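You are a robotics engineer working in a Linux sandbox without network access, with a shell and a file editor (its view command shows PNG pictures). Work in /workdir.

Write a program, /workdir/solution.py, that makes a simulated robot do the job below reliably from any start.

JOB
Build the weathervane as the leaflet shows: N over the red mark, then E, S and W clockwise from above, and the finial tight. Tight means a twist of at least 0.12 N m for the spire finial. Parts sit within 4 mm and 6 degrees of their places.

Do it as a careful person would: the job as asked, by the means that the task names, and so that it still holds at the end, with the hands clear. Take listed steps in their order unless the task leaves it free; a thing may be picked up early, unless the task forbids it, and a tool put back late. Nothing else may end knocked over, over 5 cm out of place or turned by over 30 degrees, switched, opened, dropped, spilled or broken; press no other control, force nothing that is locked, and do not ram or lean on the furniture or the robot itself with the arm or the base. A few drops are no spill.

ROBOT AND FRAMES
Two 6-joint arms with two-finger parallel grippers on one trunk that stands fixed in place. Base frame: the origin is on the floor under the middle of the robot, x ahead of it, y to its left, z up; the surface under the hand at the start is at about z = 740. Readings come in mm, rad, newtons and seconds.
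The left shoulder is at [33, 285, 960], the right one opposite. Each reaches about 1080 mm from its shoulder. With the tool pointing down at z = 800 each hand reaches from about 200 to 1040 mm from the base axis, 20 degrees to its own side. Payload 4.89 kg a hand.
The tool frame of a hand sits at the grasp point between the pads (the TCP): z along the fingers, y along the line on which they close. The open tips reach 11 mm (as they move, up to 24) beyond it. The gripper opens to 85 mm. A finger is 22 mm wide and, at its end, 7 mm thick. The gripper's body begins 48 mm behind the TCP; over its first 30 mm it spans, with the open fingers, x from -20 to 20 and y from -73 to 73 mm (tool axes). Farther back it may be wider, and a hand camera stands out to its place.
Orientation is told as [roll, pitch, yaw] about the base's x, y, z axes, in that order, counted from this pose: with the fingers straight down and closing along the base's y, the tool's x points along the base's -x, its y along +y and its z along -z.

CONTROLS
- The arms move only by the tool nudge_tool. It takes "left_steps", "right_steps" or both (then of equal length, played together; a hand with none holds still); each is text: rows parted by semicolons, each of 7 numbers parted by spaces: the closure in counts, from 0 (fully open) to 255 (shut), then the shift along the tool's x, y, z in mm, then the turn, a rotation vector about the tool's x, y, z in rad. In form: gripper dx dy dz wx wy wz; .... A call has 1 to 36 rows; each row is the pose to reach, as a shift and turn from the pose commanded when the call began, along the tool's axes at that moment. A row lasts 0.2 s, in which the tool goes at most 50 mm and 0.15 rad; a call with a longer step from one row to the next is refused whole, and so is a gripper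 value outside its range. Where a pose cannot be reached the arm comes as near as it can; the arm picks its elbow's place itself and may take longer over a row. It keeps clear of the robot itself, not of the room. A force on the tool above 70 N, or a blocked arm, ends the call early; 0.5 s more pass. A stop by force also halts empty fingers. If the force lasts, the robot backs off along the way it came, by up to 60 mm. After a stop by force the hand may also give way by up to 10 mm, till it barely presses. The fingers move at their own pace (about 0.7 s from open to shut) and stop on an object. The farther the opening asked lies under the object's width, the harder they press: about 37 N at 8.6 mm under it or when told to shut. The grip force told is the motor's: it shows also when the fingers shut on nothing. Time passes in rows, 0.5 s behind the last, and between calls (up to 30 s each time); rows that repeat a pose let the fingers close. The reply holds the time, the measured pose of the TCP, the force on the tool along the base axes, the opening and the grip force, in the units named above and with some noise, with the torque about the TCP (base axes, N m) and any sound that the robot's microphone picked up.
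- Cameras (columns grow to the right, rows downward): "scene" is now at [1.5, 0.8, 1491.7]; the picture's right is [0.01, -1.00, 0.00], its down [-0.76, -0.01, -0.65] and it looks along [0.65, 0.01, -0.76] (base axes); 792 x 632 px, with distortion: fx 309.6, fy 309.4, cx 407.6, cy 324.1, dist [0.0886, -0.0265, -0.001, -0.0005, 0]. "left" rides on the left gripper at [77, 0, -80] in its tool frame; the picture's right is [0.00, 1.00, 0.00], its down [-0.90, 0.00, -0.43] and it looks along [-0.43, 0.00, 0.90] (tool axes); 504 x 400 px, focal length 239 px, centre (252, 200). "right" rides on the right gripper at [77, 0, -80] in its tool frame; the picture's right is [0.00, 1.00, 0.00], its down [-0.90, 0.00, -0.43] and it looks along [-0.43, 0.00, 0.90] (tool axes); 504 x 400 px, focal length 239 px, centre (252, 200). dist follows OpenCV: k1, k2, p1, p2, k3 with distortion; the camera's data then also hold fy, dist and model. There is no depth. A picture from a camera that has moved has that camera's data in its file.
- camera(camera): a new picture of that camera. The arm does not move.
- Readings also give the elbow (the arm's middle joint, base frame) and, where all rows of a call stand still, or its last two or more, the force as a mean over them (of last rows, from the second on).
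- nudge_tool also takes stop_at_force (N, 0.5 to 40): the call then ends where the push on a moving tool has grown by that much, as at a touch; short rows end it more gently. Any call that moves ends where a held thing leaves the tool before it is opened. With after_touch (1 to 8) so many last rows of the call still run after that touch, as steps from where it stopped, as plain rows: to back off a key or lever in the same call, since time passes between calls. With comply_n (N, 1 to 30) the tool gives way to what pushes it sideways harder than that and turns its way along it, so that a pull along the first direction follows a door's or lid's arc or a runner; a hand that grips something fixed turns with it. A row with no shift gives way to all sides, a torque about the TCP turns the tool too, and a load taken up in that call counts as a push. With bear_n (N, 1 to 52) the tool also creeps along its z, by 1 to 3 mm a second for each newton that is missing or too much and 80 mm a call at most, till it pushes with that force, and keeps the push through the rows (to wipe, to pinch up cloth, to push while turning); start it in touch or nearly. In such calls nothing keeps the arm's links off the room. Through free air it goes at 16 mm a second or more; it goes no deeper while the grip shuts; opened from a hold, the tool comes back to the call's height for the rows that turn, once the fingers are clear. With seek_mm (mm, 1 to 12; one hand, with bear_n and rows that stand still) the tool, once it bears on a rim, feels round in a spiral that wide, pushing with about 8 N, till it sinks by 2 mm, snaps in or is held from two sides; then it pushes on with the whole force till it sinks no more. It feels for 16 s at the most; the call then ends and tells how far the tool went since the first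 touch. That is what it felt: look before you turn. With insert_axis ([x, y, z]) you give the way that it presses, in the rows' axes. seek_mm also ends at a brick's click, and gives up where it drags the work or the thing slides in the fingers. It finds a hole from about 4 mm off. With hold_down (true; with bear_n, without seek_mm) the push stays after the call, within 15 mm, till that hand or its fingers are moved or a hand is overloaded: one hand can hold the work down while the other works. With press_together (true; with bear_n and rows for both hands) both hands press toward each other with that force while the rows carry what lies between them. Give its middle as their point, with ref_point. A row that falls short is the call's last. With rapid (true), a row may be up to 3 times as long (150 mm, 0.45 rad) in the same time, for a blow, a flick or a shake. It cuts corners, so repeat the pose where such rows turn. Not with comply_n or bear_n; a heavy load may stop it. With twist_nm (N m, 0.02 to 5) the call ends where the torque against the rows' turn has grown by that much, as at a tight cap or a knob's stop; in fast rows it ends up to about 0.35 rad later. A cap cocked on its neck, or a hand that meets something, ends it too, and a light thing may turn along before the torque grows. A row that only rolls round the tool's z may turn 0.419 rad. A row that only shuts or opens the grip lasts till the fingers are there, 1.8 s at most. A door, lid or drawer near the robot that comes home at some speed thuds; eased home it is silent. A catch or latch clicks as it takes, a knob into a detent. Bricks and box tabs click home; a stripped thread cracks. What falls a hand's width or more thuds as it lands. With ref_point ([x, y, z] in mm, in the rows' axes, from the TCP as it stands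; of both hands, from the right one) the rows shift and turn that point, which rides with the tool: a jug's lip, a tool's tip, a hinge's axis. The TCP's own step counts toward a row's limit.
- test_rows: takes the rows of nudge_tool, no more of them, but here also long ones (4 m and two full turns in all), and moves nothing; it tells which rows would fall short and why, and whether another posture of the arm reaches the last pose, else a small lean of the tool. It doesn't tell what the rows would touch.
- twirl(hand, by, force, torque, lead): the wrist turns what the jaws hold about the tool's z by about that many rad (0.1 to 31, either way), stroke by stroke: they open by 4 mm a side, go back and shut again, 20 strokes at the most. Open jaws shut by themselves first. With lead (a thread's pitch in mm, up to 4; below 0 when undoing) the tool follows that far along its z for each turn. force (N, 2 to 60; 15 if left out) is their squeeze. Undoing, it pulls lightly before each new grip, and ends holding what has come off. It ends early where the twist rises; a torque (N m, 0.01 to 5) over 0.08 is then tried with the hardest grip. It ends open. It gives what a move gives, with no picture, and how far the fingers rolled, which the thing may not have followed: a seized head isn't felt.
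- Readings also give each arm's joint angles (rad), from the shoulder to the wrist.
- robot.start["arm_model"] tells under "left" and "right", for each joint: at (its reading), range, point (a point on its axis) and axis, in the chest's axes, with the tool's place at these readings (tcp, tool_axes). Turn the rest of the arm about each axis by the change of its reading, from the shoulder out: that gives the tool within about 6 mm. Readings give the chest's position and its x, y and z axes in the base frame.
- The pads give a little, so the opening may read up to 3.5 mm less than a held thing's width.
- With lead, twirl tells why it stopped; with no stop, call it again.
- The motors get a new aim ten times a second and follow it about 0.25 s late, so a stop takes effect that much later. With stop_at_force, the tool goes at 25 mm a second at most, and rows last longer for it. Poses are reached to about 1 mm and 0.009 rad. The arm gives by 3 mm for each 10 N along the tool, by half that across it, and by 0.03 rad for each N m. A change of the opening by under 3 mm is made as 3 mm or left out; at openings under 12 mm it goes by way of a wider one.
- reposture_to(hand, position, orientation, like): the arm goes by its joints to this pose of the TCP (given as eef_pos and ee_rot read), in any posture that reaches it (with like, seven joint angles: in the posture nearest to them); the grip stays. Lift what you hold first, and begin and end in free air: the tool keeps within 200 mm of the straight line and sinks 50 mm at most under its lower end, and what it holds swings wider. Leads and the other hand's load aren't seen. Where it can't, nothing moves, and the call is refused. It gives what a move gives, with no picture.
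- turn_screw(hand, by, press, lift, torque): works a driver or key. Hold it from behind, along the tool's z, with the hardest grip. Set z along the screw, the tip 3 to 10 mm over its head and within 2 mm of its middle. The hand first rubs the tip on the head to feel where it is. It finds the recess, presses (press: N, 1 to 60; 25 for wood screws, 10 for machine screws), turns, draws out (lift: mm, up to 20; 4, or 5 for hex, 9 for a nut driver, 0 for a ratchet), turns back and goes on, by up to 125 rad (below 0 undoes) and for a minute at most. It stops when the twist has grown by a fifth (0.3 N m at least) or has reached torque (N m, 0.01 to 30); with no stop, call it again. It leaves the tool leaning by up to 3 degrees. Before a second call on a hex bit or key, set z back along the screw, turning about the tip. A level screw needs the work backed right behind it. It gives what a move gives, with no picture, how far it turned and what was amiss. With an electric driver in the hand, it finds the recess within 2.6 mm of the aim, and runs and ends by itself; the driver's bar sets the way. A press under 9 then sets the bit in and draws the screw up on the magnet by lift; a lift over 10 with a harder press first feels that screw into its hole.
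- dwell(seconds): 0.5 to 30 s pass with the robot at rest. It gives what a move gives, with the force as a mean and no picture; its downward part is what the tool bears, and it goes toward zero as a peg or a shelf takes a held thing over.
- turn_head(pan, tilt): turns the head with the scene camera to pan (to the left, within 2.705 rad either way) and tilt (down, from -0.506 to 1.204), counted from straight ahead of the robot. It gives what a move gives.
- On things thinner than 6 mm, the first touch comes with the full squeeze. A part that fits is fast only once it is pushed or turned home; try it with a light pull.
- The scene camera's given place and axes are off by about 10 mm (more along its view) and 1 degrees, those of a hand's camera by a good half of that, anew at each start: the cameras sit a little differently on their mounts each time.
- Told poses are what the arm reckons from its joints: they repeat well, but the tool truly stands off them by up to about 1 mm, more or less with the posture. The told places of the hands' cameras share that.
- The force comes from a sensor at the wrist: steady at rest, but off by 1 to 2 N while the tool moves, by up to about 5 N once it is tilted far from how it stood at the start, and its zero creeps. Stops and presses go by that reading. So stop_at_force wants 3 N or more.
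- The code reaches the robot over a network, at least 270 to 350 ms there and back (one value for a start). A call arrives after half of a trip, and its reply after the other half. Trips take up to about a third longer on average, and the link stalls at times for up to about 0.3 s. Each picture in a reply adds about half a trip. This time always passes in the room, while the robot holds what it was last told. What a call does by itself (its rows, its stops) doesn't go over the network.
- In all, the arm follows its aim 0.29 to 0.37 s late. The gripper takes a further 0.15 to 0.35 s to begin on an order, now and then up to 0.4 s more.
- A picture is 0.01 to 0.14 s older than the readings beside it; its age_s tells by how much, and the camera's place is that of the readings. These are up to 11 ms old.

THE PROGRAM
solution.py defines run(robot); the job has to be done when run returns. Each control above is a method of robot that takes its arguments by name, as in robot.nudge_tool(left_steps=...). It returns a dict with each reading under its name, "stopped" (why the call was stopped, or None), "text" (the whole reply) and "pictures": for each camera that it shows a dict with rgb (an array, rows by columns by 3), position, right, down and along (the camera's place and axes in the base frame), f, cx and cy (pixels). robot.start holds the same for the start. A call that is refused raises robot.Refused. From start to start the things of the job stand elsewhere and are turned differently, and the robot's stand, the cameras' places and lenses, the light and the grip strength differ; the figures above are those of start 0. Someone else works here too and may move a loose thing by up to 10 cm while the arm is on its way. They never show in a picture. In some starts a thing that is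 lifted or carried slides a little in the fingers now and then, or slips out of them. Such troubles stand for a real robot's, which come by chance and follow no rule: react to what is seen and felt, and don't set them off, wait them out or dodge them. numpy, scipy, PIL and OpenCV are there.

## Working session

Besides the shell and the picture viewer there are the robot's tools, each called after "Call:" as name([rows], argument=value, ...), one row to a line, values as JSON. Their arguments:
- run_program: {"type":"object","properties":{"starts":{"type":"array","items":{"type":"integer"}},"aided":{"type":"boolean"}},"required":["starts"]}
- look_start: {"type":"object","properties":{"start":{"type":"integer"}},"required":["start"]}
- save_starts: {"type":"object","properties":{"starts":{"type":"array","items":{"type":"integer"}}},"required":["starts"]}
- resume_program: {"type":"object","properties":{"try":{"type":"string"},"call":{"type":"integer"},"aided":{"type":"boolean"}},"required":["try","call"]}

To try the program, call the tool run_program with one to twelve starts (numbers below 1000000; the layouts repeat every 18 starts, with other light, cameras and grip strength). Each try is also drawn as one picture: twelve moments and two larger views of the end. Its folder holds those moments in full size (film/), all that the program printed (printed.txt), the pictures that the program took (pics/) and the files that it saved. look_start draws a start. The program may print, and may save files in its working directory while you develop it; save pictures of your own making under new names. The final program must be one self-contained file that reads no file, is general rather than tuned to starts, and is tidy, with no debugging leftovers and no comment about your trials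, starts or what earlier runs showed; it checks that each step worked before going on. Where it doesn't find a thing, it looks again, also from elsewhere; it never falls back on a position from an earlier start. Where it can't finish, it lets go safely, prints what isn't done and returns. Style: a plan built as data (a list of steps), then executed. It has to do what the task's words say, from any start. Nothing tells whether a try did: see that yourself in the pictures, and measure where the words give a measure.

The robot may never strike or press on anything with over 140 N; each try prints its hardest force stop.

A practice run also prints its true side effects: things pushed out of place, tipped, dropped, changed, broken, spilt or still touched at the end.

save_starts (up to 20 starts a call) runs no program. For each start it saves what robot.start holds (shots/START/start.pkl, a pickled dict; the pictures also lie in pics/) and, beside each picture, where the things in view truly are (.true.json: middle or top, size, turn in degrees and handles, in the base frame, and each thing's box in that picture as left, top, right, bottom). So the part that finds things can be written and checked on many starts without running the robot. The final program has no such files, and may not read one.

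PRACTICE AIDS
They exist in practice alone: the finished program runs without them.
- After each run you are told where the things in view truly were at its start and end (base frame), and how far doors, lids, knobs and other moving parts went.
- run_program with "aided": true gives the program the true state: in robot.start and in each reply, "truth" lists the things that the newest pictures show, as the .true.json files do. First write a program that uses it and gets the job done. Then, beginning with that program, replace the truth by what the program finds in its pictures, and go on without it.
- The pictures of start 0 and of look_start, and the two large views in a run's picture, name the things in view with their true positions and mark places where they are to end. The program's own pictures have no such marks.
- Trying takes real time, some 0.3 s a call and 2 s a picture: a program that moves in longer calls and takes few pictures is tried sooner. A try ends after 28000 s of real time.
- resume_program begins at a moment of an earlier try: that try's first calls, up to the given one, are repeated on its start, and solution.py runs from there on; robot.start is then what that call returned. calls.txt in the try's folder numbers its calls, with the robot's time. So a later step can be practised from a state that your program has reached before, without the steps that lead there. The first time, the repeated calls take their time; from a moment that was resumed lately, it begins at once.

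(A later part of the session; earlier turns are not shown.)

```bash
cd /workdir/dev; cat s4_arm.py
```

```text
# ---------------------------------------------------------------- arms

SIDE = {"left": 1, "right": -1}
FULL_GAP = 85.0
Skeleton = namedtuple("Skeleton", "roll spare balls")


def arm_skeleton(hand, tool, strict=True):
    """The wrist's roll in rad, the reach to spare and balls (x, y, z, radius) that cover the arm.

    None if the pose is out of reach, unless the arm is known to be there.
    """
    side = SIDE[hand]
    base = np.array([60.0, 420.0 * side, 960.0])
    pointing = tool[:3, 2]
    wrist = tool[:3, 3] - 242 * pointing
    radius = np.linalg.norm((wrist - base)[:2])
    swing = np.radians(heading(wrist - base)) + side * np.arcsin(134 / max(radius, 134))
    ahead = np.array([np.cos(swing), np.sin(swing), 0.0])
    across = np.cross(UP, ahead)
    link = unit(np.cross(pointing, across))
    knuckle = wrist - 100 * link
    out, high = (knuckle - base) @ ahead, knuckle[2] - base[2]
    span = np.hypot(out, high)
    level = np.cross(link, pointing)
    roll = np.arctan2(np.cross(level, tool[:3, 1]) @ pointing, level @ tool[:3, 1])
    if strict and not (radius > 200 and abs(pointing @ across) < 0.95 and 220 < span < 816.9 and abs(roll) < 2.9):
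        return None
    rise = np.arctan2(high, out) + np.arccos(min(1, (425 ** 2 + span ** 2 - 392 ** 2) / (850 * span)))
    inward = -side * across
    elbow = base + 425 * (np.cos(rise) * ahead + np.sin(rise) * UP)
    links = ((base + 138 * inward, elbow + 138 * inward, 70, 8),
             (elbow + 150 * inward, elbow, 70, 4),
             (elbow, knuckle - 127 * inward, 52, 10),
             (knuckle - 140 * inward, knuckle, 52, 5),
             (knuckle - 15 * link, wrist, 52, 4),
             (wrist - 15 * pointing, wrist + 95 * pointing, 48, 4))
    return Skeleton(roll, 818 - span, np.vstack([np.c_[np.linspace(a, b, n), np.full(n, r)] for a, b, r, n in links]))


def tip_reach(gap):
    """How far the finger tips stand beyond the TCP at this opening."""
    return 24 - 13 * min(1.0, max(gap, 0.0) / FULL_GAP) ** 2.4


def hand_boxes(gap):
    """Boxes (low corner, high corner) that cover the hand, in the tool frame."""
    tip, half = tip_reach(gap), gap / 2
    boxes = [((-20, -27, -64), (20, 27, -48)), ((-20, -43, -110), (20, 43, -62)),
             ((-38, -38, -150), (38, 38, -100)), ((-53, -19, -122), (-27, 19, -81)),
             ((62, -13, -114), (92, 13, -81)), ((35, -6, -125), (66, 6, -98))]
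    finger = [((-11, half, tip - 38), (11, half + 7.5, tip)),
              ((-8, half, tip - 44), (8, half + 15, tip - 5)),
              ((-16, half + 1, tip - 58), (16, half + 20, tip - 36)),
              ((-16, half + 10, tip - 62), (16, half + 33, tip - 42)),
              ((-20, 8 + half / 3, -95), (20, 60 + half / 3, tip - 56))]
    boxes += finger + [((a[0], -b[1], a[2]), (b[0], -a[1], b[2])) for a, b in finger]
    return np.array(boxes, float)


def box_corners(boxes):
    picks = np.array(list(product((0, 1), repeat=3)))
    return boxes[:, picks, np.arange(3)]


class Obstacles:
    """What an arm has to keep clear of: the things, the table, the walls beyond it and the other arm."""

    def __init__(self, things, floor=-np.inf, table=None, other_arm=None):
        self.points = np.vstack([np.zeros((1, 3))] + [carried(frame, shape.surface) for shape, frame in things])
        self.tree = cKDTree(self.points)
        self.floor = floor
        self.table = table
        self.other_arm = other_arm

    def beside(self, hand, tool):
        """The same obstacles, with the other arm at this pose."""
        result = copy(self)
        result.other_arm = arm_skeleton(hand, tool, False).balls
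        return result

    def to_boxes(self, frame, boxes):
        """The distance from each box to the nearest thing or the table, up to 25 mm."""
        corners = box_corners(boxes)
        least = np.minimum(carried(frame, corners)[:, :, 2].min(1) - self.floor, 25)
        low, high = corners.min((0, 1)) - 25, corners.max((0, 1)) + 25
        near = self.tree.query_ball_point(carried(frame, (low + high) / 2), np.linalg.norm(high - low) / 2)
        local = carried(inverse(frame), self.points[near])
        local = local[((local > low) & (local < high)).all(1)]
        if len(local):
            outside = np.maximum(np.maximum(boxes[:, :1] - local, local - boxes[:, 1:]), 0)
            least = np.minimum(least, np.sqrt((outside ** 2).sum(2).min(1)))
        return least

    def to_arm(self, hand, tool):
        """The arm's clearance less a margin; minus infinity where it cannot reach."""
        skeleton = arm_skeleton(hand, tool)
        if skeleton is None:
            return -np.inf
        balls = skeleton.balls
        things = np.minimum(self.tree.query(balls[:, :3], distance_upper_bound=120)[0], balls[:, 2] - TABLE)
        things = (things - balls[:, 3]).min()
        balls = np.vstack([balls, np.c_[carried(tool, [(0, 0, -45), (20, 0, -100)]), (80, 80)]])
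        low, high = np.array([-200, self.table[0, 1] - 150]), self.table[1] + 25
        walls = (np.minimum(balls[:, :2] - low, high - balls[:, :2]) - balls[:, 3:]).min()
        trunk = (np.linalg.norm(balls[-15:, :2], axis=1) - balls[-15:, 3]).min() - 170
        apart = np.linalg.norm(balls[:, None, :3] - self.other_arm[:, :3], axis=2)
        apart = (apart - balls[:, 3:] - self.other_arm[:, 3]).min()
        return min(things - 8, walls, trunk, apart - 15, skeleton.spare)

    def clearances(self, hand, tool, gap, load=None):
        """The clearances of the arm, of each of the hand's boxes and of the load's."""
        arm = self.to_arm(hand, tool)
        if arm == -np.inf:
            return np.array([arm])
        carrying = self.to_boxes(tool @ load.frame, load.shape.boxes) if load else []
        return np.r_[arm, self.to_boxes(tool, hand_boxes(gap)), carrying]

    def tightness(self, hand, tools, gap):
        """A cost that grows as the hand passes closer to things; infinite where it is too close."""
        least = 25.0
        for tool in tools:
            least = np.minimum(least, self.clearances(hand, tool, gap))
            if least.min() < 1:
                return np.inf
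        return np.sum(20 / least - 0.8)

    def way(self, hand, start, goal, gap, load, room):
        """The shortest of some ways between two poses that leaves this much room, as a list of poses; or None."""
        def exits(tool):
            lifts = [(0, 0, height) for height in (880, 950, 1020, 1090, 1160)]
            lifts += [(x, y, 1060) for x, y in ((150, 0), (-150, 0), (0, 150), (0, -150))]
            return [tool @ shift(z=-85)] + [shift(x, y, height - tool[2, 3]) @ tool
                                            for x, y, height in lifts if height > tool[2, 3] + 10]

        groups = [[start, goal], exits(start),
                  [pose(tool[:3, :3], (600, 150 * SIDE[hand], 1100)) for tool in (start, goal, tool_pose(UP))],
                  exits(goal)]
        stops = [tool for group in groups for tool in group]
        margins = [self.clearances(hand, tool, gap, load) - 1 for tool in (start, goal)]

        def clear(tool):
            """Near its ends a way may be as tight as they are."""
            eased = [margin + room / 150 * np.dot(difference(end, tool), (1, 2)) for end, margin in zip(stops, margins)]
            return (self.clearances(hand, tool, gap, load) > np.minimum(np.minimum(*eased), room)).all()

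        @lru_cache(maxsize=None)
        def leg(a, b):
            poses = route(hand, stops[a], stops[b], 15)
            if poses and all(map(clear, poses)):
                poses = route(hand, stops[a], stops[b])
                return poses and poses + poses[-1:]
            return None

        def legs(picks):
            return list(zip(picks, picks[1:]))

        bounds = np.cumsum([len(group) for group in groups])
        ways = [[0, *filter(None, picks), 1] for picks in product(*([0, *range(*span)] for span in legs(bounds)))]
        for way in sorted(ways, key=lambda w: sum(np.linalg.norm((stops[a] - stops[b])[:3, 3]) + 20 for a, b in legs(w))):
            if leg(*way[:2]) and leg(*way[-2:]) and all(leg(*ends) for ends in legs(way)):
                return [tool for ends in legs(way) for tool in leg(*ends)]
        return None


def backed(hand, tool, distance):
    """The tool drawn back along its fingers by so much, or as far as the arm reaches."""
    tools = (tool @ shift(z=-back) for back in np.linspace(distance, 0, 6))
    return next((other for other in tools if arm_skeleton(hand, other)), tool)


def route(hand, start, goal, step=45.0):
    """Poses along a straight line, turning the way round that the wrist allows; None if none does."""
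    swing = unscrew(pose(goal[:3, :3] @ start[:3, :3].T))[3:]
    for spin in (0, -np.sign(swing[2]) * 2 * np.pi):
        def at(share):
            rotation = Rotation.from_rotvec(spin * share * UP) * Rotation.from_rotvec(swing * share)
            return pose(rotation.as_matrix() @ start[:3, :3], start[:3, 3] + share * (goal - start)[:3, 3])
        fastest = max(difference(at(s), at(s + 0.05))[1] for s in np.arange(0, 1, 0.05)) * 20
        count = max(1, int(np.ceil(max(difference(start, goal)[0] / step, fastest / 7.8))))
        poses = [at((i + 1) / count) for i in range(count)]
        skeletons = [arm_skeleton(hand, p) for p in poses]
        if all(skeletons) and np.all(np.abs(np.diff([s.roll for s in skeletons])) < 1):
            return poses
    return None


class Arm:
    """One arm: its readings, its camera, what it holds, and its elementary moves."""

    def __init__(self, robot, hand):
        self.robot = robot
        self.hand = hand
        self.readings = robot.start
        self.aim = self.tool
        self.closure = 0
        self.camera = Camera()
        self.load = None
        self.sure = np.eye(4)
        self.width = 0.0
        self.tare = np.zeros(3)
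        self.misses = 0

    @property
    def tool(self):
        rotation = Rotation.from_euler("xyz", self.readings[self.hand + "_ee_rot"]).as_matrix()
        return pose(rotation, self.readings[self.hand + "_eef_pos"]) @ turn("y", 180)

    @property
    def gap(self):
        return self.readings[self.hand + "_finger_gap"]

    @property
    def force(self):
        return np.array(self.readings[self.hand + "_wrist_force"])

    @property
    def grip(self):
        return Grip(0, inverse(self.load.frame), self.width)

    @property
    def slid(self):
        """Whether the held part seems to have moved between the pads since its place there was last sure."""
        distance, angle = difference(inverse(self.sure) @ PADS, inverse(self.load.frame) @ PADS)
        return distance > 2.5 or angle > 4.5

    def call(self, control, **arguments):
        """Uses one of the robot's controls and returns its reply."""
        try:
            return getattr(self.robot, control)(**arguments)
        except self.robot.Refused as refusal:
            raise Trouble(f"{control} was refused: {refusal}") from refusal

    def play(self, poses, **options):
        """Runs through the poses; returns why the arm was stopped, or None."""
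        while poses:
            steps = [unscrew(inverse(self.aim) @ p) for p in poses[:20]]
            rows = "; ".join(" ".join([str(self.closure)] + [f"{v:.5f}" for v in s]) for s in steps)
            self.readings = self.call("nudge_tool", **{self.hand + "_steps": rows}, **options)
            self.aim, poses = poses[len(steps) - 1], poses[len(steps):]
            off, askew = difference(self.aim, self.tool)
            if self.load and self.gap < max(self.width - 4, self.width / 2):
                note(self.hand, "LOST", self.gap, self.tool[:3, 3], self.readings["stopped"])  # dev
                self.aim, self.load = self.tool, None
                raise Trouble("the part left the fingers")
            if self.readings["stopped"] or off > 8 or askew > 3:
                note(self.hand, "stop", re.sub("; the commanded.*|stopped in | .(left|right) hand.|on the tool changed.*", "", self.readings["stopped"] or ""), unscrew(inverse(self.aim) @ self.tool)[:3], self.force)  # dev
                self.aim = self.tool
                return self.readings["stopped"] or "the arm fell short"
            if not options and not poses:
                self.aim = between(self.aim, self.tool, 0.25)
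        return None

    def follow(self, poses):
        """Runs through the poses in free air, and goes back a little the same way if it is stopped."""
        passed = [self.aim, *poses]
        stopped = self.play(poses)
        if stopped:
            reached = np.argmin([np.dot(difference(tool, self.tool), (1, 2)) for tool in passed])
            for tool in passed[:max(reached, 1)][:-4:-1]:
                self.line(tool, 15)
            raise Trouble(f"the {self.hand} arm was stopped on its way: {stopped}")

    def line(self, goal, step=30.0, **options):
        distance, angle = difference(self.aim, goal)
        count = max(1, int(np.ceil(max(distance / step, angle / 7.8))))
        return self.play([between(self.aim, goal, (i + 1) / count) for i in range(count)] + [goal], **options)

    def rest(self):
        """The force on the tool, as a mean at a standstill."""
        self.readings = self.call("dwell", seconds=0.5)
        return self.force

    def set_gap(self, gap):
        self.closure = int(np.clip(round(255 * (1 - gap / FULL_GAP)), 0, 255))
        self.play([self.aim])

    def twirl(self, angle, **options):
        """Turns what is between the fingers along its thread by so many rad; returns why it stopped, or None."""
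        self.readings = self.call("twirl", hand=self.hand, by=angle, lead=PITCH * np.sign(angle), **options)
        note("twirl", angle, self.readings["stopped"], self.readings.get("fingers rolled"), self.tool[:3, 3], self.force, self.gap)  # dev
        self.aim = self.tool
        return self.readings["stopped"]

    def let_go(self):
        """Opens the fingers and draws them back."""
        self.load = None
        self.set_gap(opening(self.width) - 4)
        self.line(backed(self.hand, self.aim, 50), stop_at_force=15)

    def view(self):
        picture = self.call("camera", camera=self.hand)
        keep(self, picture)  # dev
        return View(picture["pictures"][self.hand], self.camera, self.tool[:3, 3], self.gap)
```

```bash
cd /workdir/dev; cat s5_world.py s6_grips.py
```

```text
# ---------------------------------------------------------------- the bench

FAIR, GOOD = 0.3, 0.55
LOOSE, ON_TABLE = (5, 5, 5, 8, 8, 8), (20, 20, 0.3, 0.01, 0.01, 5)
AT_REST, ON_MAST = (1.5, 1.5, 0.1, 0.01, 0.01, 0.3), (0.6, 0.6, 0.15, 0.8, 0.8, 1.5)
UPRIGHT = [np.eye(4)]
ANYHOW = UPRIGHT + [turn("x", 90), turn("x", -90), turn("y", 90), turn("y", -90), turn("x", 180)]


@lru_cache(maxsize=None)
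def telltale(name):
    """The solids by which a thing is sought. What a board's pegs hold tells its ends apart."""
    if name not in FLAT[1:]:
        return SHAPES[name]
    return Shape(SHAPES[name].solids[:1]
                 + [SHAPES[names[0]].solids[0].placed(place) for names, place in STOCK.get(name, ())])


def levelled(name, frame):
    """The pose with the last errors taken out if the thing is seen to stand on the table or on a board."""
    middle = SHAPES[name].middle
    for other in symmetries(name):
        level = pointed(frame @ other @ shift(*middle), UP) @ shift(*-middle)
        for floor in (TABLE, TABLE + 18):
            if abs(level[2, 3] - floor) < 2 and difference(level, frame @ other)[1] < (7 if name in GLOBES else 3):
                return shift(z=floor - level[2, 3]) @ level
    return frame


class Bench:
    """Where the things on the table are, as far as the pictures have shown it."""

    def __init__(self):
        self.frames = {}
        self.mounted = []
        self.last_seen = {}
        self.mirages = []
        self.table = np.array([[250.0, -540.0], [1030.0, 540.0]])

    def find_edges(self, views):
        """Moves the bounds of the table top, which begin at a safe guess, to where its colour ends."""
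        for end, axis, lines in ((1, 0, range(950, 1400, 4)), (1, 1, range(480, 850, 4)),
                                 (0, 0, range(100, 500, 4)), (0, 1, range(-900, -450, 4))):
            along = range(400, 1000, 10) if axis else range(-300, 500, 10)
            spots = np.array(list(product(lines, along, [TABLE])))[:, [axis, 1 - axis, 2]]
            outward = np.eye(3)[axis] * (12 if end else -12)
            steps, counts = np.zeros((2, len(spots)))
            for view in views:
                r, light, b = np.moveaxis(np.log(cv2.blur(view.smooth, (3, 3)) + 6) - view.camera.tone, 2, 0)
                table = np.exp(-((r - b) / 0.08) ** 2 - (light / 0.6) ** 2)
                seen = view.sees(spots - outward) & view.sees(spots + outward)
                steps += seen * (view.read(table, spots - outward) - view.read(table, spots + outward))
                counts += seen
            contrast = steps.reshape(len(lines), -1).sum(1) / (counts.reshape(len(lines), -1).sum(1) + 10)
            if contrast.max() > 0.2:
                self.table[end, axis] = lines[contrast.argmax()]

    def disbelieve(self, name):
        """Forgets a part that a close look did not show, and distrusts what looks like it there."""
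        self.mirages.append((name, carried(self.frames.pop(name), SHAPES[name].middle)))

    def credible(self, name, frame):
        """Whether a part may be at this pose: not on the leaflet, whose drawings look like parts, nor at a mirage."""
        middle = carried(frame, SHAPES[name].middle)
        beside = (SHAPES["leaflet"].solids[0].planes @ inverse(self.frames["leaflet"]) @ np.r_[middle, 1]).max()
        return beside > 9 and all(other != name or np.linalg.norm(middle - place) > 12 for other, place in self.mirages)

    def things(self, but=(), changed=()):
        frames = {**self.frames, **dict(changed)}
        return [Thing(SHAPES[name], frame) for name, frame in frames.items() if name not in but]

    def moved(self, name, frame):
        """The poses that change if a thing stands so: the foot carries what is mounted on it."""
        riders = self.mounted if name == "foot" else []
        return {name: frame, **{rider: frame @ inverse(self.frames[name]) @ self.frames[rider] for rider in riders}}

    def enter(self, name, frame):
        """Takes note of a thing's pose, and that the table reaches at least as far as a thing that stands flat."""
        self.frames.update(self.moved(name, frame))
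        self.last_seen[name] = carried(frame, SHAPES[name].middle)
        if name in FLAT:
            corners = np.vstack([carried(frame, SHAPES[name].points)[:, :2], self.table])
            self.table = np.array([corners.min(0), corners.max(0)])

    def eased(self, frame):
        """The pose in which an upright part comes off a peg without wedging and taking the board along.

        That is a slight lean towards the board's middle, the way that the board would tip.
        """
        offsets = [(self.frames[board] - frame)[:3, 3] * (1, 1, 0) for board in STOCK if board in self.frames]
        lean = sum(0.022 * unit(offset) for offset in offsets if np.linalg.norm(offset) < 135)
        return pointed(frame, UP + lean) if angle_between(frame[:3, 2], UP) < 6 else frame

    def refine(self, name, frame, views, but=(), slack=None):
        """The fitted pose, and how well it explains the pictures, from 0 to 1.

        With a given slack the thing is expected there, so that less of it has to be in view.
        """
        changed, least = self.moved(name, frame), 0.05 if slack else 0.2
        slack = slack or (ON_TABLE if name in FLAT else LOOSE)
        reaches = (24, 24, 16, 12, 8, 5, 3, 2) if name in FLAT[1:] else (6, 4, 3, 2)
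        others = self.things([name, *but], changed)
        frame, matched = fit(Thing(SHAPES[name], frame), views, others, slack, reaches=reaches)
        if name not in FLAT and not self.credible(name, frame):
            return frame, 0.0
        hiding = self.things([name, *but, *STOCK], changed)
        return frame, matched * support(Thing(telltale(name), frame), views, hiding, least)

    def update(self, name, views, slack=None):
        """Fits a thing anew to fresh views, trying other postures too where there is doubt; tells whether it is there."""
        frame, merit = self.refine(name, self.frames[name], views, slack=slack)
        note("update", len(views), merit, np.array(difference(frame, self.frames[name])), against(name, frame))  # dev
        if merit < GOOD and not slack and name not in GLOBES:
            clues = [(view, view.evidence(self.things([name, *STOCK]))) for view in views]
            middle = carried(frame, SHAPES[name].middle)
            for start in self.settle(name, middle, clues, ANYHOW)[:3]:
                other, better = self.refine(name, start, views)
                note("  other", better, np.array(difference(other, frame)), against(name, other))  # dev
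                better -= 0.03 + np.linalg.norm(carried(other, SHAPES[name].middle) - middle) / 200
                if better > merit:
                    frame, merit = other, better
        if merit > FAIR:
            self.enter(name, levelled(name, frame))
        return merit > FAIR

    def check(self, views):
        """Forgets the parts that are gone from their places, and follows the larger things to their new ones."""
        for name in [name for name in self.frames if name not in self.mounted]:
            frame, merit = self.refine(name, self.frames[name], views)
            note("check", merit, against(name, frame))  # dev
            if merit > FAIR and difference(frame, self.frames[name])[0] > 4:
                self.enter(name, frame)
            if merit < GOOD and name in FLAT:
                self.find([name], views, least=merit + 0.1)
            elif merit < FAIR:
                del self.frames[name]

    def free_spots(self):
        """Some spots of the table in easy reach that are far from everything."""
        spots = np.array(list(product(range(420, 860, 20), range(-440, 460, 20), [TABLE])))
        tree = cKDTree(np.vstack([carried(frame, shape.surface)[:, :2] for shape, frame in self.things()]))
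        room = np.minimum(tree.query(spots[:, :2])[0], np.minimum(spots[:, :2] - self.table[0],
                                                                    self.table[1] - spots[:, :2]).min(1))
        chosen = []
        for _ in range(4):
            chosen.append(spots[room.argmax()])
            room[np.linalg.norm(spots - chosen[-1], axis=1) < 120] = 0
        return chosen

    def places(self, names, clues):
        """Where to try for such things: on their pegs, on the build, and where their paint is seen."""
        shape, flat = telltale(names[0]), names[0] in FLAT
        homes = [(board, place) for board in STOCK for held, place in STOCK[board] if names[0] in held]
        homes += [(step.on, step.place) for step in PLAN if step.part in names and step.part in self.last_seen]
        places = [carried(self.frames[base] @ place, shape.middle) for base, place in homes if base in self.frames]
        axes = [np.arange(low, high, 10 if flat else 4) for low, high in self.table.T]
        heights = TABLE + np.array([shape.middle[2]] if flat else (6, 18, 30, 42, 54))
        spots = np.stack(np.meshgrid(*axes, heights, indexing="ij"), axis=3)
        return places + [spot for spot in sightings(shape, clues, spots, 3 if flat else 8)
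                         if all(np.linalg.norm(spot - place) > 25 for place in places)]

    def settle(self, name, place, clues, postures):
        """The pose near a place that the clues speak for most, for each posture; a board's both ways round."""
        shape = telltale(name)
        size = shape.solids[0].radius
        spread = (size / 8, size / 8, 0, 0, 0, 8) if name in FLAT else (4, 4, 4, 7, 7, 10)
        random = np.random.default_rng(0)
        found = []
        for posture in UPRIGHT if name in FLAT else postures:
            frames = np.array([shift(*place) @ turn("z", yaw) @ posture @ shift(*-shape.middle)
                               for yaw in range(0, 360, 6)])
            frames = jiggled(np.repeat(frames, 12, axis=0), shape.middle, spread, random)
            found.append(anneal(shape, frames, clues, spread))
        best = [frame for frame, _ in sorted(found, key=lambda pair: -pair[1])]
        return best + [best[0] @ turn("z", 180)] if name in STOCK else best

    def find(self, names, views, postures=UPRIGHT, least=FAIR):
        """Looks all over the table for things that resemble each other; returns those that it found."""
        clues = [(view, view.evidence(self.things([*names, *STOCK]))) for view in views]
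        tries = [[max((self.refine(name, frame, views, names)
                       for frame in self.settle(name, place, clues, postures)[:3]), key=lambda pair: pair[1])
                  for name in names] for place in self.places(names, clues)]
        rivals = Obstacles(self.things(names if names[0] in FLAT else [*names, *FLAT]))
        rows, taken = [], []
        for row in sorted(tries, key=lambda row: -max(merit for _, merit in row)):
            best = np.argmax([merit for _, merit in row])
            points = carried(row[best][0], SHAPES[names[best]].surface[::5])
            if all(np.mean(tree.query(points)[0] < 4) < 0.3 for tree in (rivals.tree, *taken)):
                rows.append(row)
                taken.append(cKDTree(points))
        merits = np.array([[merit for _, merit in row] for row in rows]).reshape(-1, len(names))
        found = {names[k]: rows[i][k][0] for i, k in zip(*linear_sum_assignment(-merits)) if merits[i, k] > least}
        for name, frame in found.items():
            self.enter(name, frame)
        note("find", names, merits.max(0) if merits.size else None, [against(n, f) for n, f in found.items()])  # dev
        return found


def read_letter(frame, views):
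    """Which letter the arm at this pose bears; None if no view shows it from the side."""
    view = max(views, key=lambda v: abs(unit(v.frame[:3, 3] - carried(frame, (64, 0, 27))) @ frame[:3, 1]))
    spots = np.array(list(product(range(45, 84), [0], range(12, 48))), float)
    seen = view.sees(carried(frame, spots))
    if abs(unit(view.frame[:3, 3] - carried(frame, (64, 0, 27))) @ frame[:3, 1]) < 0.4 or seen.mean() < 0.8:
        return None
    drawn = {name: np.any([solid.holds(spots) for solid in SHAPES[name].solids], axis=0) for name in LETTERS}
    likeness = {name: max(np.corrcoef(drawn[name][seen], -np.log(6 + view.read(
        view.smooth[:, :, 1], carried(frame, spots[seen] + (dx, 0, dz)))))[0, 1]
        for dx, dz in product(range(-2, 3), range(-3, 4))) for name in LETTERS}
    note("letter", (100 * np.array(list(likeness.values()))).astype(int))  # dev
    return max(likeness, key=likeness.get) if max(likeness.values()) > 0.45 else None


# ---------------------------------------------------------------- grips

Grip = namedtuple("Grip", "cost tool width")


def pinch(cost, point, facing, slant, width, floor, edge=0):
    """A grip on a point of a part, drawn back till the finger tips stand at the floor's height.

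    The point lies `edge` from the middle of the pads, towards their lower edge.
    """
    lean = np.radians(slant)
    lowest = point[2] - tip_reach(width) * np.cos(lean) - (11 - edge) * abs(np.sin(lean))
    back = max(0, floor - lowest) / np.cos(lean)
    return Grip(cost, tool_pose(point, facing, slant) @ shift(-edge * np.sign(slant), 0, -back), width)


def rolled(plain, height, angles):
    """The grips for a part that lies turned by such angles about a line along its x at this height."""
    return [grip._replace(cost=grip.cost + 30, tool=shift(z=height) @ turn("x", angle) @ shift(z=-height) @ grip.tool)
            for grip in plain for angle in angles]


@lru_cache(maxsize=None)
def grips(name):
    """The tool poses in which a part can be held, in its own frame."""
    if name in GLOBES:
        width, back = (56, 7) if name == "large globe" else (39, 11)
        return [Grip(abs(slant) / 8, tool_pose(SHAPES[name].middle, 0, slant) @ shift(z=-back), width)
                for slant in (0, 20, 30, 37, 44, 52, 65, 80, -52, -65, -80)]
    if name == "hub":
        plain = [pinch(slant / 8 + floor, (0, 0, 14), 0, slant, 77, floor)
                 for slant in (0, 20, 35, 42, 50) for floor in (3, 6, 9)]
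        return plain + rolled(plain, 13, [180])
    if name in LETTERS:
        ways = ((0, 1), (180, -1))
        plain = [pinch(cost + facing / 30, (x, 0, 6), facing, sign * slant, 12, floor) for facing, sign in ways
                 for cost, x, slant, floor in ((0, 7, 0, 1.8), (8, 7, -12, 1.8), (14, 13, 8, 1.8), (25, 21, 14, -5))]
        by_rod = [pinch(abs(slant - 30) / 5 + floor, (34.5 + slant / 8, 0, 6), facing, -sign * slant, 6, floor, slant / 5.5)
                  for facing, sign in ways for slant in (15, 30, 45) for floor in (2.4, 4)]
        by_block = [pinch(slant / 5, (17, 0, 6), facing, sign * slant, 12, 2.2, slant / 5.5)
                    for facing, sign in ways for slant in (0, 20)]
        return plain + rolled(by_rod + by_block, 6, (90, -90))
    if name == "arrow":
        plain = [pinch(abs(slant) / 3 + abs(aside) / 2, (0, 0, 22), facing + aside, slant, 17, 4)
                 for facing in (0, 180) for aside in (0, 15, -15) for slant in (0, 15, -15, 30, -30)]
        by_shaft = [pinch(abs(slant) / 10, (x, 0, 22.3), facing, slant, 6, 18.3, abs(slant) / 5.5)
                    for x in (45, -33) for facing in (0, 180) for slant in (0, 30, -30)]
        return plain + rolled(by_shaft, 22.3, (90, -90))
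    width = 22 if name == "ring" else 23
    plain = [pinch(cost, (0, 0, 6), 0, slant, width, floor, edge)
             for cost, slant, floor, edge in ((0, 0, 1.8, 0), (8, 20, 1.8, 5), (15, 45, 1.8, 8), (15, -45, 1.8, 8),
                                              (20, 45, -0.4, 2), (20, -45, -0.4, 2), (7, 3.2, 1.8, 0))]
    return plain + [Grip(30, tool_pose((0, 0, 7), 0, slant) @ shift(z=-18), width) for slant in (65, -65, 90, -90)]


@lru_cache(maxsize=None)
def pinches(name):
    """All the ways of pinching some piece of a part between opposite faces, in its own frame."""
    if name in GLOBES:
        return [grip._replace(tool=other @ grip.tool) for other in symmetries(name)
                for grip in rolled(grips(name), SHAPES[name].middle[2], (0, 30, -30, 60, -60))]
    solids = [solid for solid in SHAPES[name].solids if solid.facing is None]
    balance = np.average([solid.middle for solid in solids], axis=0, weights=[solid.hull.volume for solid in solids])
    surface, found = np.vstack([solid.surface(1.2) for solid in solids]), []
    for closing, angle in product((np.eye(4), turn("x", 90), *(turn("z", a) for a in (45, 90, 135))), range(0, 360, 15)):
        axes = shift(*balance) @ closing @ turn("y", angle)
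        points = carried(inverse(axes), surface)
        for x, depth in product(range(-90, 91, 5), (4, 5.5, 8, 11, 15, 20)):
            strip = points[abs(points[:, 0] - x) < 13]
            tip = strip[:, 2].min(initial=np.inf) + depth
            near = strip[strip[:, 2] < tip + 1]
            held = near[(abs(near[:, 0] - x) < 9) & (near[:, 2] < tip - 2)]
            if not len(held) or not max(2.8, np.ptp(near[:, 1]) - 1.5) < np.ptp(held[:, 1]) < FULL_GAP - 7:
                continue
            low, high = held[:, 1].min(), held[:, 1].max()
            one, two = (held[abs(held[:, 1] - face) < 0.5][:, ::2] for face in (low, high))
            first, last = np.maximum(one.min(0), two.min(0)), np.minimum(one.max(0), two.max(0))
            if (last - first).min() > -0.5 and (last - first).max() > 2:
                cost = np.linalg.norm(first + last) / 6 + 30 / (tip - first[1]) + 30 / (2 + (last - first).max())
                tool = axes @ shift(x, (low + high) / 2, tip - tip_reach(high - low))
                found += [Grip(cost, tool @ turn("z", roll), high - low) for roll in (0, 180)]
    return found


def way_in_and_out(tool):
    """Some poses that a hand passes as it goes into a grip and lifts."""
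    return [tool @ shift(z=-z) for z in (0, 15, 30, 55)] + [shift(z=z) @ tool for z in (20, 45)]


def opening(width):
    return min(FULL_GAP, width + 12)


def awkwardness(hand, tool):
    """A cost for a pose that turns the wrist far or lies across the other arm's side."""
    skeleton = arm_skeleton(hand, tool)
    if skeleton is None:
        return np.inf
    return skeleton.roll ** 2 + max(0, -SIDE[hand] * tool[1, 3]) / 25


def easiest(hand, frames, grip, tightness, limit):
    """The part's pose among the frames that suits the grip best, with its cost; no pose if none is under the limit."""
    best = (limit, None)
    for cost, k in sorted((awkwardness(hand, frame @ grip.tool), k) for k, frame in enumerate(frames)):
        if cost >= best[0]:
            break
        best = min(best, (cost + tightness(frames[k] @ grip.tool), frames[k]), key=lambda pair: pair[0])
    return best


def meetings(name, giving, taking):
    """Poses of a part in the air between the arms in which two grips on it lean equally from above, lowest first."""
    pointing = unit(giving.tool[:3, 2] + taking.tool[:3, 2])
    level = turn("y", 180) @ inverse(pointed(shift(*SHAPES[name].middle), pointing))
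    return [[shift(x, y, TABLE + height) @ turn("z", yaw) @ level
             for x, y, yaw in product((470, 600, 730), (-140, 0, 140), range(0, 360, 30))] for height in (110, 200, 330)]


def view_pose(target, distance, facing, slant):
    """The tool pose that shows the target between the middle of the picture and the side away from the fingers."""
    tool = tool_pose((0, 0, 0), facing, slant)
    dip = np.radians(12 + slant / 4)
    return shift(*(target - carried(tool, MOUNT[:3, 3] + distance * np.array([-np.sin(dip), 0, np.cos(dip)])))) @ tool
```

```bash
cd /workdir/dev; cat s7_look.py
```

```text
# ---------------------------------------------------------------- looking round

KINDS = [["globe board"], ["letter board"], ["arrow"], list(LETTERS), ["hub"], ["large globe"], ["small globe"],
         ["finial"], ["ring"]]
OVER_ALL, OVER_PARTS = 1030.0, 830.0


def parking(hand):
    return [tool_pose((450, SIDE[hand] * y, 1180)) for y in range(460, 270, -20)]


class Scout:
    """Moves the arms through free air and keeps the knowledge of the bench up to date."""

    def __init__(self, robot):
        self.arms = [Arm(robot, hand) for hand in SIDE]
        self.bench = Bench()
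        self.floor = OVER_ALL
        self.in_doubt = False
        DEV["builder"] = self  # dev

    def other(self, arm):
        return self.arms[arm is self.arms[0]]

    def obstacles(self, arm, other_tool=None, but=()):
        """What the arm has to keep clear of, with the other hand at this pose or else parked."""
        other = self.other(arm)
        held = [Thing(other.load.shape, other_tool @ other.load.frame)] if other.load and other_tool is not None else []
        other_tool = parking(other.hand)[0] if other_tool is None else other_tool
        things = self.bench.things(but) + held + [Thing(hand_shape(round(other.gap), True), other_tool)]
        return Obstacles(things, self.floor, self.bench.table, arm_skeleton(other.hand, other_tool, False).balls)

    def travel(self, arm, goals, margin=0):
        """Goes to the first of the goals to which there is a clear way; tells whether there was one."""
        obstacles = self.obstacles(arm, self.other(arm).tool)
        for room in (15, 5):
            free = (goal for goal in goals if obstacles.clearances(arm.hand, goal, arm.gap, arm.load).min() > margin)
            for goal in islice(free, 4):
                poses = obstacles.way(arm.hand, arm.aim, goal, arm.gap, arm.load, room)
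                if poses:
                    arm.follow(poses)
                    return True
        note("no way", arm.hand, goals[0][:3, 3])  # dev
        return False

    def park(self, arm):
        if SIDE[arm.hand] * arm.aim[1, 3] < 270 or arm.aim[2, 3] < 1170:
            self.travel(arm, parking(arm.hand), 10)

    def withdraw(self):
        """Takes both hands away from the work, the lower one first."""
        for arm in sorted(self.arms, key=lambda arm: arm.aim[2, 3]):
            with suppress(Trouble):
                self.park(arm)

    def view(self, arm):
        """A new view. What the hand holds is measured in it, and from then on counts as a part of the hand."""
        view = arm.view()
        if arm.load:
            arm.load = measured(Thing(arm.load.shape, arm.sure), [view], self.bench.things()) or arm.load
            note("  held", against([n for n in SHAPES if SHAPES[n] is arm.load.shape][0], view.tool @ arm.load.frame))  # dev
            view.hand.append(Thing(arm.load.shape, view.tool @ arm.load.frame))
        return view

    def show(self, arm):
        """Holds the part up and measures it with both hands' cameras at once."""
        other, side = self.other(arm), SIDE[arm.hand]
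        goals = [shift(x, 60 * side, 1000) @ turn("z", yaw - heading(arm.aim[:3, 1])) @ pose(arm.aim[:3, :3])
                 for x in (620, 540) for yaw in (40, 140, 220, 320)]
        if self.travel(arm, sorted(goals, key=lambda goal: awkwardness(arm.hand, goal)), 15):
            views = [arm.view()]
            views += self.glance(other, carried(arm.tool @ arm.load.frame, arm.load.shape.middle), 190, 90 * side, 45)
            for view in views[1:]:
                view.hand += views[0].hand
            arm.load = measured(arm.load, views, self.bench.things()) or arm.load
            note("  shown", against([n for n in SHAPES if SHAPES[n] is arm.load.shape][0], arm.tool @ arm.load.frame))  # dev
        arm.sure = arm.load.frame
        self.park(other)

    def look(self, arm, *vantage):
        """A glance, with the other arm out of the way."""
        self.park(self.other(arm))
        return self.glance(arm, *vantage)

    def glance(self, arm, target, distance, facing, slant):
        """A list with a view of the target as nearly from there as the arm can take it; else an empty one."""
        options = sorted(product(range(-180, 180, 20), {slant, 0, 15, 25, 45}, (1, 1.3, 1.7, 2.4)),
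                         key=lambda o: abs(o[0]) / 20 + abs(o[1] - slant) / 10 + (o[2] - 1) * 5)
        goals = [view_pose(target, distance * far, facing + aside, lean) for aside, lean, far in options]
        return [self.view(arm)] if self.travel(arm, goals, 15) else []

    def overview(self, stations=((520, 330), (800, 300), (680, 60)), height=1090, facing=0):
        """Views of the whole table from above."""
        views = []
        for arm in sorted(self.arms, key=lambda arm: arm.aim[2, 3]):
            side = SIDE[arm.hand]
            self.park(self.other(arm))
            for x, y in stations:
                goals = [tool_pose((x - back, side * (y - back), height), side * facing, -10) for back in (0, 40, 80)]
                if self.travel(arm, goals, 20):
                    views.append(self.view(arm))
        return views

    def calibrate(self, arm, views):
        """Learns how the arm's camera sits, from views of the foot on several sides; returns those views."""
        side, foot = SIDE[arm.hand], self.bench.frames["foot"]
        close = []
        for height, *how in ((50, 290, 0, 0), (50, 290, 85 * side, 0), (90, 220, 35 * side, 35),
                             (90, 220, -50 * side, 35), (160, 170, -50 * side, 45), (50, 290, -85 * side, 0)):
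            close += self.look(arm, carried(foot, (0, 0, height)), *how)
        own = close + [view for view in views if view.camera is arm.camera]
        foot, matched = fit(Thing(SHAPES["foot"], foot), own, [], (15, 15, 0.5, 0.01, 0.01, 5),
                            reaches=(16, 12, 8, 6, 4, 3, 2, 2), camera=arm.camera)
        note("calibrate", arm.hand, len(close), matched, unscrew(arm.camera.correction) * [1, 1, 1, 57, 57, 57], against("foot", foot))  # dev
        if matched < 0.7:
            arm.camera.correction = np.eye(4)
            raise Trouble(f"the {arm.hand} camera's pictures of the foot do not agree")
        self.bench.enter("foot", foot)
        return close

    def survey(self):
        """Finds everything on the table, beginning anew from other sides if the pictures do not serve."""
        for facing in (0, 40, -30, 20):
            try:
                return self.map_table(facing)
            except Trouble as trouble:
                print(f"Looking round: {trouble}")
                note("TROUBLE", trouble)  # dev
                self.withdraw()
        raise Trouble("the table could not be made out")

    def map_table(self, facing):
        """Finds the table's edges and the larger things, calibrates the cameras and then seeks the parts."""
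        self.floor, self.bench = OVER_ALL, Bench()
        views = self.overview(facing=facing)
        for arm in self.arms:
            arm.camera.balance([view for view in views if view.camera is arm.camera])
        self.bench.find_edges(views)
        for name in ("foot", "leaflet"):
            if not self.bench.find([name], views, least=0.05):
                raise Trouble(f"the {name} was not found")
        note("table", self.bench.table.ravel())  # dev
        self.floor = OVER_PARTS
        close = [view for arm in self.arms[::-1] for view in self.calibrate(arm, views)]
        views += close[::3]
        self.bench.find(["leaflet"], views)
        for names in KINDS:
            self.bench.find(names, views)
        self.seek(views)

    def take_stock(self):
        """Looks over the whole table again after something unforeseen."""
        self.floor = OVER_ALL
        views = self.overview()
        self.bench.check(views)
        self.seek(views)
        self.in_doubt = False

    def missing(self, names):
        held = [arm.load.shape for arm in self.arms if arm.load]
        return [name for name in names if name not in self.bench.frames and SHAPES[name] not in held]

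    def seek(self, views):
        """Seeks what is missing: in the given views, then at its board and last place, then all over the table."""
        def nearby():
            boards = [board for board, stock in STOCK.items() if any(self.missing(names) for names, _ in stock)]
            places = [place for name, place in self.bench.last_seen.items() if name in boards or self.missing([name])]
            return [view for x, y, _ in places for facing, slant in ((0, 0), (50, 25), (-50, 25))
                    for view in self.look(self.arms[int(y < 0)], np.array([x, y, TABLE]), 260, facing, slant)]

        def all_over():
            return self.overview(((430, 400), (650, 420), (880, 330), (880, 80), (470, 100)), 990, 30)

        self.floor = OVER_PARTS
        for more in (lambda: views, nearby, all_over):
            fresh = more() if self.missing(SHAPES) else []
            for names in filter(None, map(self.missing, KINDS if fresh else [])):
                self.bench.find(names, fresh, ANYHOW)
        self.floor = TABLE
        if self.missing(SHAPES):
            self.bench.mirages.clear()

    def inspect(self, arm, name):
        """Measures a part from close by on two sides, and on others where it is not seen well; returns the views."""
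        frame, side = self.bench.frames[name], SIDE[arm.hand]
        target = carried(frame, (35, 0, 15) if name in LETTERS else SHAPES[name].middle)
        raised, slant = target[2] > TABLE + 65, 22 if name == "ring" else 45
        if name in (*LETTERS, "arrow"):
            across = wrapped(heading(frame[:3, 0]) + 90, 180)
            sides = [(across, 30), (across - 90 * np.sign(across), 0)]
        else:
            sides = [(-40 * side, slant), (30 * side, slant)] if raised else [(-45 * side, 30), (45 * side, 0)]
        arm.set_gap(FULL_GAP)
        for aside, distance in ((0, 160), (-45 * side, 200)):
            views = [view for facing, slant in sides for view in self.look(arm, target, distance, facing + aside, slant)]
            if self.bench.update(name, views):
                return self.find_bore(arm, name, views) if name in GLOBES and not raised else views
        self.bench.disbelieve(name)
        raise Trouble(f"the {name} is not where it was")

    def find_bore(self, arm, name, views):
        """Looks at a globe from more sides till its bore is seen; returns all views."""
        for facing in (45, 0, -90, 100, -140, None):
            frame = self.bench.frames[name]
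            turned = bore_seen(Thing(SHAPES[name], frame), views)
            if turned is not None:
                self.bench.enter(name, turned)
                self.bench.update(name, views)
                break
            if facing is not None:
                views += self.look(arm, carried(frame, SHAPES[name].middle), 160, facing * SIDE[arm.hand], 40)
        return views
```

```bash
cd /workdir/dev; sed -n 1,260p s8_job.py
```

```text
# ---------------------------------------------------------------- the plan

Step = namedtuple("Step", "part on place entry twist", defaults=[0])
Handover = namedtuple("Handover", "part grips on", defaults=[None])
Move = namedtuple("Move", "cost arm grip frame")

SOCKET = shift(SOCKET_OUT, 0, SOCKET_TOP)
PLAN = [
    Step("large globe", "foot", shift(z=50), MAST_TOP - 50),
    Step("hub", "foot", shift(z=102), MAST_TOP - 102),
    Step("N", "hub", turn("z", 0) @ SOCKET, PEG),
    Step("E", "hub", turn("z", -90) @ SOCKET, PEG),
    Step("S", "hub", turn("z", 180) @ SOCKET, PEG),
    Step("W", "hub", turn("z", 90) @ SOCKET, PEG),
    Step("small globe", "foot", shift(z=128), MAST_TOP - 128),
    Step("ring", "foot", shift(z=164), MAST_TOP - 164),
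    Step("arrow", "foot", shift(z=176), MAST_TOP - 176),
    Step("finial", "foot", shift(z=210.4), MAST_TOP - 210.4, twist=0.2),
]
FEELERS = [np.eye(4), np.eye(4), shift(x=1.5), shift(x=-1.5), shift(y=1.2) @ turn("z", 2), shift(y=-1.2) @ turn("z", -2)]
HEAVIEST = 4.2
VANTAGES = [shift(-12, 18), shift(-12, -18), shift(-15), np.eye(4)]


def hover_height(step):
    return step.entry + (8 if step.twist else 12)


class Planner(Scout):
    """Chooses the arm, the grip and the stopovers by which a part gets to its place."""

    def __init__(self, robot):
        super().__init__(robot)
        self.used = Counter()
        self.failed_meetings = []

    def seat(self, step):
        return self.bench.frames[step.on] @ step.place if step.on else step.place

    def table_places(self, name, postures=UPRIGHT, yaws=range(0, 360, 60)):
        """Steps that set a part down on the free spots of the table."""
        obstacles, shape = Obstacles(self.bench.things([name])), SHAPES[name]
        frames = [shift(*spot) @ turn("z", yaw) @ shift(z=-carried(posture, shape.points)[:, 2].min()) @ posture
                  for spot in self.bench.free_spots() for posture in postures for yaw in yaws]
        return [Step(name, None, frame, 10) for frame in frames if obstacles.to_boxes(frame, shape.boxes).min() > 20]

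    def places(self, step):
        """The step itself, then stopovers: places from which the part can go on to it with a new grip."""
        name, onward = step.part, [step]
        yield step
        if name in LETTERS:
            vacant = [other.place for other in PLAN if other.part in LETTERS and other.part not in self.bench.mounted]
            stopovers = [step._replace(place=place @ turn("z", yaw)) for place in vacant for yaw in (0, 90, -90)]
        elif name == "arrow":
            stopovers = [step._replace(place=step.place @ turn("z", yaw)) for yaw in range(45, 360, 45)]
        else:
            stopovers = self.table_places(name, yaws=[0] if name in ROUND else range(0, 360, 60))
        if name in SELF_RIGHTING:
            stopovers += self.table_places(name, [turn("y", 25)])
        for stopover in stopovers:
            if self.best_move(step, self.seat(stopover)):
                onward.append(stopover)
                yield stopover
        if name not in ROUND:
            onward = [Handover(name, {arm: self.onward_grips(arm, onward) for arm in self.arms})]
            yield onward[0]
        if name not in GLOBES:
            fallen = self.table_places(name, [turn("x", a) for a in ([180] if name == "hub" else (90, -90))])
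            yield from (lying for lying in fallen if any(self.best_move(place, lying.place) for place in onward[:2]))

    def onward_grips(self, arm, places):
        """The grips with which the arm can put a part in one of the places, the best first."""
        name = places[0].part
        obstacles, costs = self.obstacles(arm, but=[name]), {}
        for (rank, place), (number, grip) in product(enumerate(places), enumerate(grips(name))):
            if number not in costs and self.best_seat(arm, obstacles, place, grip)[1] is not None:
                costs[number] = grip.cost + 50 * min(rank, 1)
        return [grips(name)[number]._replace(cost=costs[number], tool=other @ grips(name)[number].tool)
                for number in sorted(costs, key=costs.get) for other in symmetries(name)]

    def best_seat(self, arm, obstacles, place, grip, limit=np.inf):
        """The cost of putting the part down with this grip and the pose that it then has; none if it cannot be done."""
        def tightness(tool):
            if place.on and (tool[2, 0] > 0.55 or abs(tool[2, 1]) > 0.3):
                return np.inf
            path = [shift(z=z) @ tool for z in np.linspace(2.5, hover_height(place), 3 + int(place.entry / 25))]
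            path += [backed(arm.hand, path[0], back) for back in (25, 50)]
            return obstacles.tightness(arm.hand, path, opening(grip.width) - 4)

        if isinstance(place, Handover):
            return self.best_meeting(arm, obstacles, place, grip, limit)[:2]
        if place.twist and (angle_between(-grip.tool[:3, 2], UP) > 4.5 or np.linalg.norm(grip.tool[:2, 3]) > 2.5):
            return limit, None
        return easiest(arm.hand, [self.seat(place) @ other for other in symmetries(place.part)], grip, tightness, limit)

    def best_meeting(self, giver, obstacles, handover, giving, limit=np.inf):
        """The cost of passing the part from this grip to the other hand, its pose then, and that hand's grip."""
        taker, shape = self.other(giver), SHAPES[handover.part]
        hand = Obstacles([Thing(hand_shape(round(gap), True), giving.tool) for gap in (giving.width, opening(giving.width))])
        for taking in handover.grips[taker]:
            path = [taking.tool @ shift(z=-back) for back in (0, 25, 55)]
            if (taking.cost > limit or angle_between(giving.tool[:3, 2], taking.tool[:3, 2]) < 60
                    or min(hand.to_boxes(tool, hand_boxes(opening(taking.width))).min() for tool in path) < 3):
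                continue
            around = self.obstacles(taker, but=[handover.part])
            sides = [(giver, obstacles, giving), (taker, around, taking)]

            def roomy(frame):
                return (all(max(difference(frame, other)) > 25 for other in self.failed_meetings)
                        and obstacles.to_boxes(frame, shape.boxes).min() > 20
                        and all(near.beside(other.hand, frame @ other_grip.tool).clearances(
                            arm.hand, frame @ grip.tool @ shift(z=-back), opening(grip.width)).min() > 20
                            for (arm, near, grip), (other, _, other_grip) in (sides, sides[::-1])
                            for back in (55, 0, 140)))

            for frames in meetings(handover.part, giving, taking):
                costs = [awkwardness(giver.hand, frame @ giving.tool) + awkwardness(taker.hand, frame @ taking.tool)
                         for frame in frames]
                for cost, frame in [(costs[k], frames[k]) for k in np.argsort(costs)[:40] if costs[k] < np.inf]:
                    if roomy(frame):
                        return (taking.cost + cost, frame, taking) if taking.cost + cost < limit else (limit, None, None)
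        return limit, None, None

    def best_move(self, place, start, anywhere=False):
        """The arm and grip that best bring the part from a pose to the place, or anywhere; None if there are none."""
        name, best = place.part, Move(np.inf, None, None, None)
        frames = [start @ other for other in symmetries(name)]
        for arm in self.arms:
            obstacles = self.obstacles(arm, but=[name])
            for grip in grips(name):
                def tightness(tool):
                    return (obstacles.tightness(arm.hand, way_in_and_out(tool), opening(grip.width))
                            + obstacles.tightness(arm.hand, [tool], grip.width) / 2)

                cost = grip.cost + 3 * self.used[name, arm.hand, grip.tool.tobytes()]
                taking, frame = easiest(arm.hand, frames, grip, tightness, best.cost - cost)
                if frame is not None and anywhere:
                    return Move(cost + taking, arm, grip, frame)
                if frame is not None:
                    putting, seat = self.best_seat(arm, obstacles, place, grip, best.cost - cost - taking)
                    if seat is not None:
                        best = Move(cost + taking + putting, arm, grip, frame)
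        return best if best.arm else None

    def rescue(self, name):
        """The arm and pinch that best get a part out of a tight spot."""
        frame, best = self.bench.frames[name], Move(np.inf, None, None, None)
        for arm in self.arms:
            around, with_part = self.obstacles(arm, but=[name]), self.obstacles(arm)
            options = [(grip.cost + angle_between(-(frame @ grip.tool)[:3, 2], UP) / 4
                        + 10 * self.used[name, arm.hand, grip.tool.tobytes()], grip) for grip in pinches(name)
                       if (frame @ grip.tool)[2, 2] < -0.1]
            for cost, grip in sorted(options, key=lambda option: option[0]):
                tool = frame @ grip.tool
                cost += awkwardness(arm.hand, tool) if cost < best.cost else 0
                if cost < best.cost and with_part.to_boxes(tool, hand_boxes(opening(grip.width))).min() > 1:
                    cost += (around.tightness(arm.hand, way_in_and_out(tool), opening(grip.width))
                             + around.tightness(arm.hand, [tool], grip.width)) / 3
                    best = min(best, Move(cost, arm, grip, frame), key=lambda move: move.cost)
        if not best.arm:
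            raise Trouble(f"there is no grip for the {name}")
        return best

    def next_move(self, step):
        """The move that takes the part to its place, or else to a stopover; None if there is neither."""
        start = self.bench.frames[step.part]
        places = self.places(step) if self.best_move(step, start, anywhere=True) else ()
        return next(filter(None, (self.best_move(place, start) for place in places)), None)

    def clearing(self, step):
        """A step that sets aside the loose part which keeps the hand from the step's own; None if there is none."""
        frames = self.bench.frames
        for name in [name for name in frames if name not in (*FLAT, *LETTERS, *self.bench.mounted, step.part)]:
            if np.linalg.norm(carried(frames[name], SHAPES[name].points) - frames[step.part][:3, 3], axis=1).min() < 120:
                frame = frames.pop(name)
                helps = self.next_move(step)
                frames[name] = frame
                for place in self.table_places(name) if helps else ():
                    if self.best_move(place, frame):
                        return place
        return None

    def fitting(self, arm, place):
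        """The pose of the held part at the place that suits the present grip; None if none does."""
        return self.best_seat(arm, self.obstacles(arm), place, arm.grip)[1]

    def last_resorts(self, arm, name):
        """Steps that lay the held part on the table as it hangs under the hand."""
        posture = turn("y", 180) @ pose(arm.load.frame[:3, :3])
        tips = carried(posture @ inverse(arm.load.frame), (0, 0, tip_reach(arm.width)))[2]
        lift = max(0, carried(posture, SHAPES[name].points)[:, 2].min() - tips)
        for place in self.table_places(name, [posture], range(0, 360, 90)):
            yield place._replace(place=shift(z=lift) @ place.place)


# ---------------------------------------------------------------- the work

class Builder(Planner):
    """Carries out the steps of the plan."""

    def __init__(self, robot):
        super().__init__(robot)
        self.active = self.arms[0]
        self.makeshift = False
        self.tight = False

    def seated(self, step, height=3.0):
        """Whether the part was last seen in its place, or no more than so much above it."""
        seat, frame, middle = self.seat(step), self.bench.frames[step.part], SHAPES[step.part].middle
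        error = carried(frame, middle) - carried(seat, middle)
        if not step.on:
            return np.linalg.norm(error) < 30
        askew = min(difference(seat @ other, frame)[1] for other in symmetries(step.part))
        return np.linalg.norm(error[:2]) < 3.5 and -3.5 < error[2] < height and (askew < 6 or step.part in ROUND)

    def identify(self, step):
        """Inspects the step's part, making sure of a letter by reading it; returns the views."""
        name, frames = step.part, self.bench.frames
        for _ in LETTERS:
            if name not in frames:
                break
            if not self.seated(step, 10):
                move = self.best_move(step, frames[name])
                self.active = move.arm if move else self.arms[int(frames[name][1, 3] < 0)]
            views = self.inspect(self.active, name)
            letter = name in LETTERS and read_letter(frames[name], views)
            if not letter or letter in (name, *self.bench.mounted):
                return views
            swapped = {letter: frames.pop(name), name: frames.pop(letter, None)}
            frames.update({key: frame for key, frame in swapped.items() if frame is not None})
        raise Trouble(f"the {name} was not found")

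    def take(self, name, move, views):
        """Picks the part up, after a last look at it from just outside the grip."""
        arm, grip, middle = move.arm, move.grip, SHAPES[name].middle
        note("move", name, arm.hand, move.cost, grip.tool[:3, 3], grip.width, "slant %.0f" % angle_between(-grip.tool[:3, 2], UP))  # dev
        self.reach_for(name, move)
        view = self.view(arm)
        seen, merit = self.bench.refine(name, move.frame, [view], slack=LOOSE)
        note("before", merit, np.array(difference(seen, move.frame)))  # dev
        if merit < FAIR / 2 or np.linalg.norm(carried(seen, middle) - carried(move.frame, middle)) > 6:
            raise Trouble(f"the {name} has moved")
        frame = levelled(name, self.bench.refine(name, move.frame, views + [view])[0])
        note("final", np.array(difference(frame, move.frame)), against(name, frame))  # dev
        self.grasp(arm, name, frame, grip)
        self.lift(arm, name, frame)

    def lift(self, arm, name, frame):
        """Raises the gripped part clear of what it stood on, weighs it, and measures it in the fingers."""
        on_mast = np.linalg.norm((frame - self.bench.frames["foot"])[:2, 3]) < 10
        height, inside = TABLE + MAST_TOP + 12 - frame[2, 3] if on_mast else 45, arm.aim
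        del self.bench.frames[name]
        self.bench.mirages.clear()
        eased = shift(z=1) @ self.bench.eased(frame) @ inverse(frame) @ inside
        stopped = arm.line(eased, stop_at_force=20) or arm.line(shift(z=height) @ eased, 15, stop_at_force=20)
        note("weight", name, arm.tare - arm.rest())  # dev
        if stopped or (name not in GLOBES and (arm.tare - arm.rest())[2] > HEAVIEST):
            arm.line(inside, stop_at_force=8)
            self.bench.enter(name, frame)
            arm.let_go()
```

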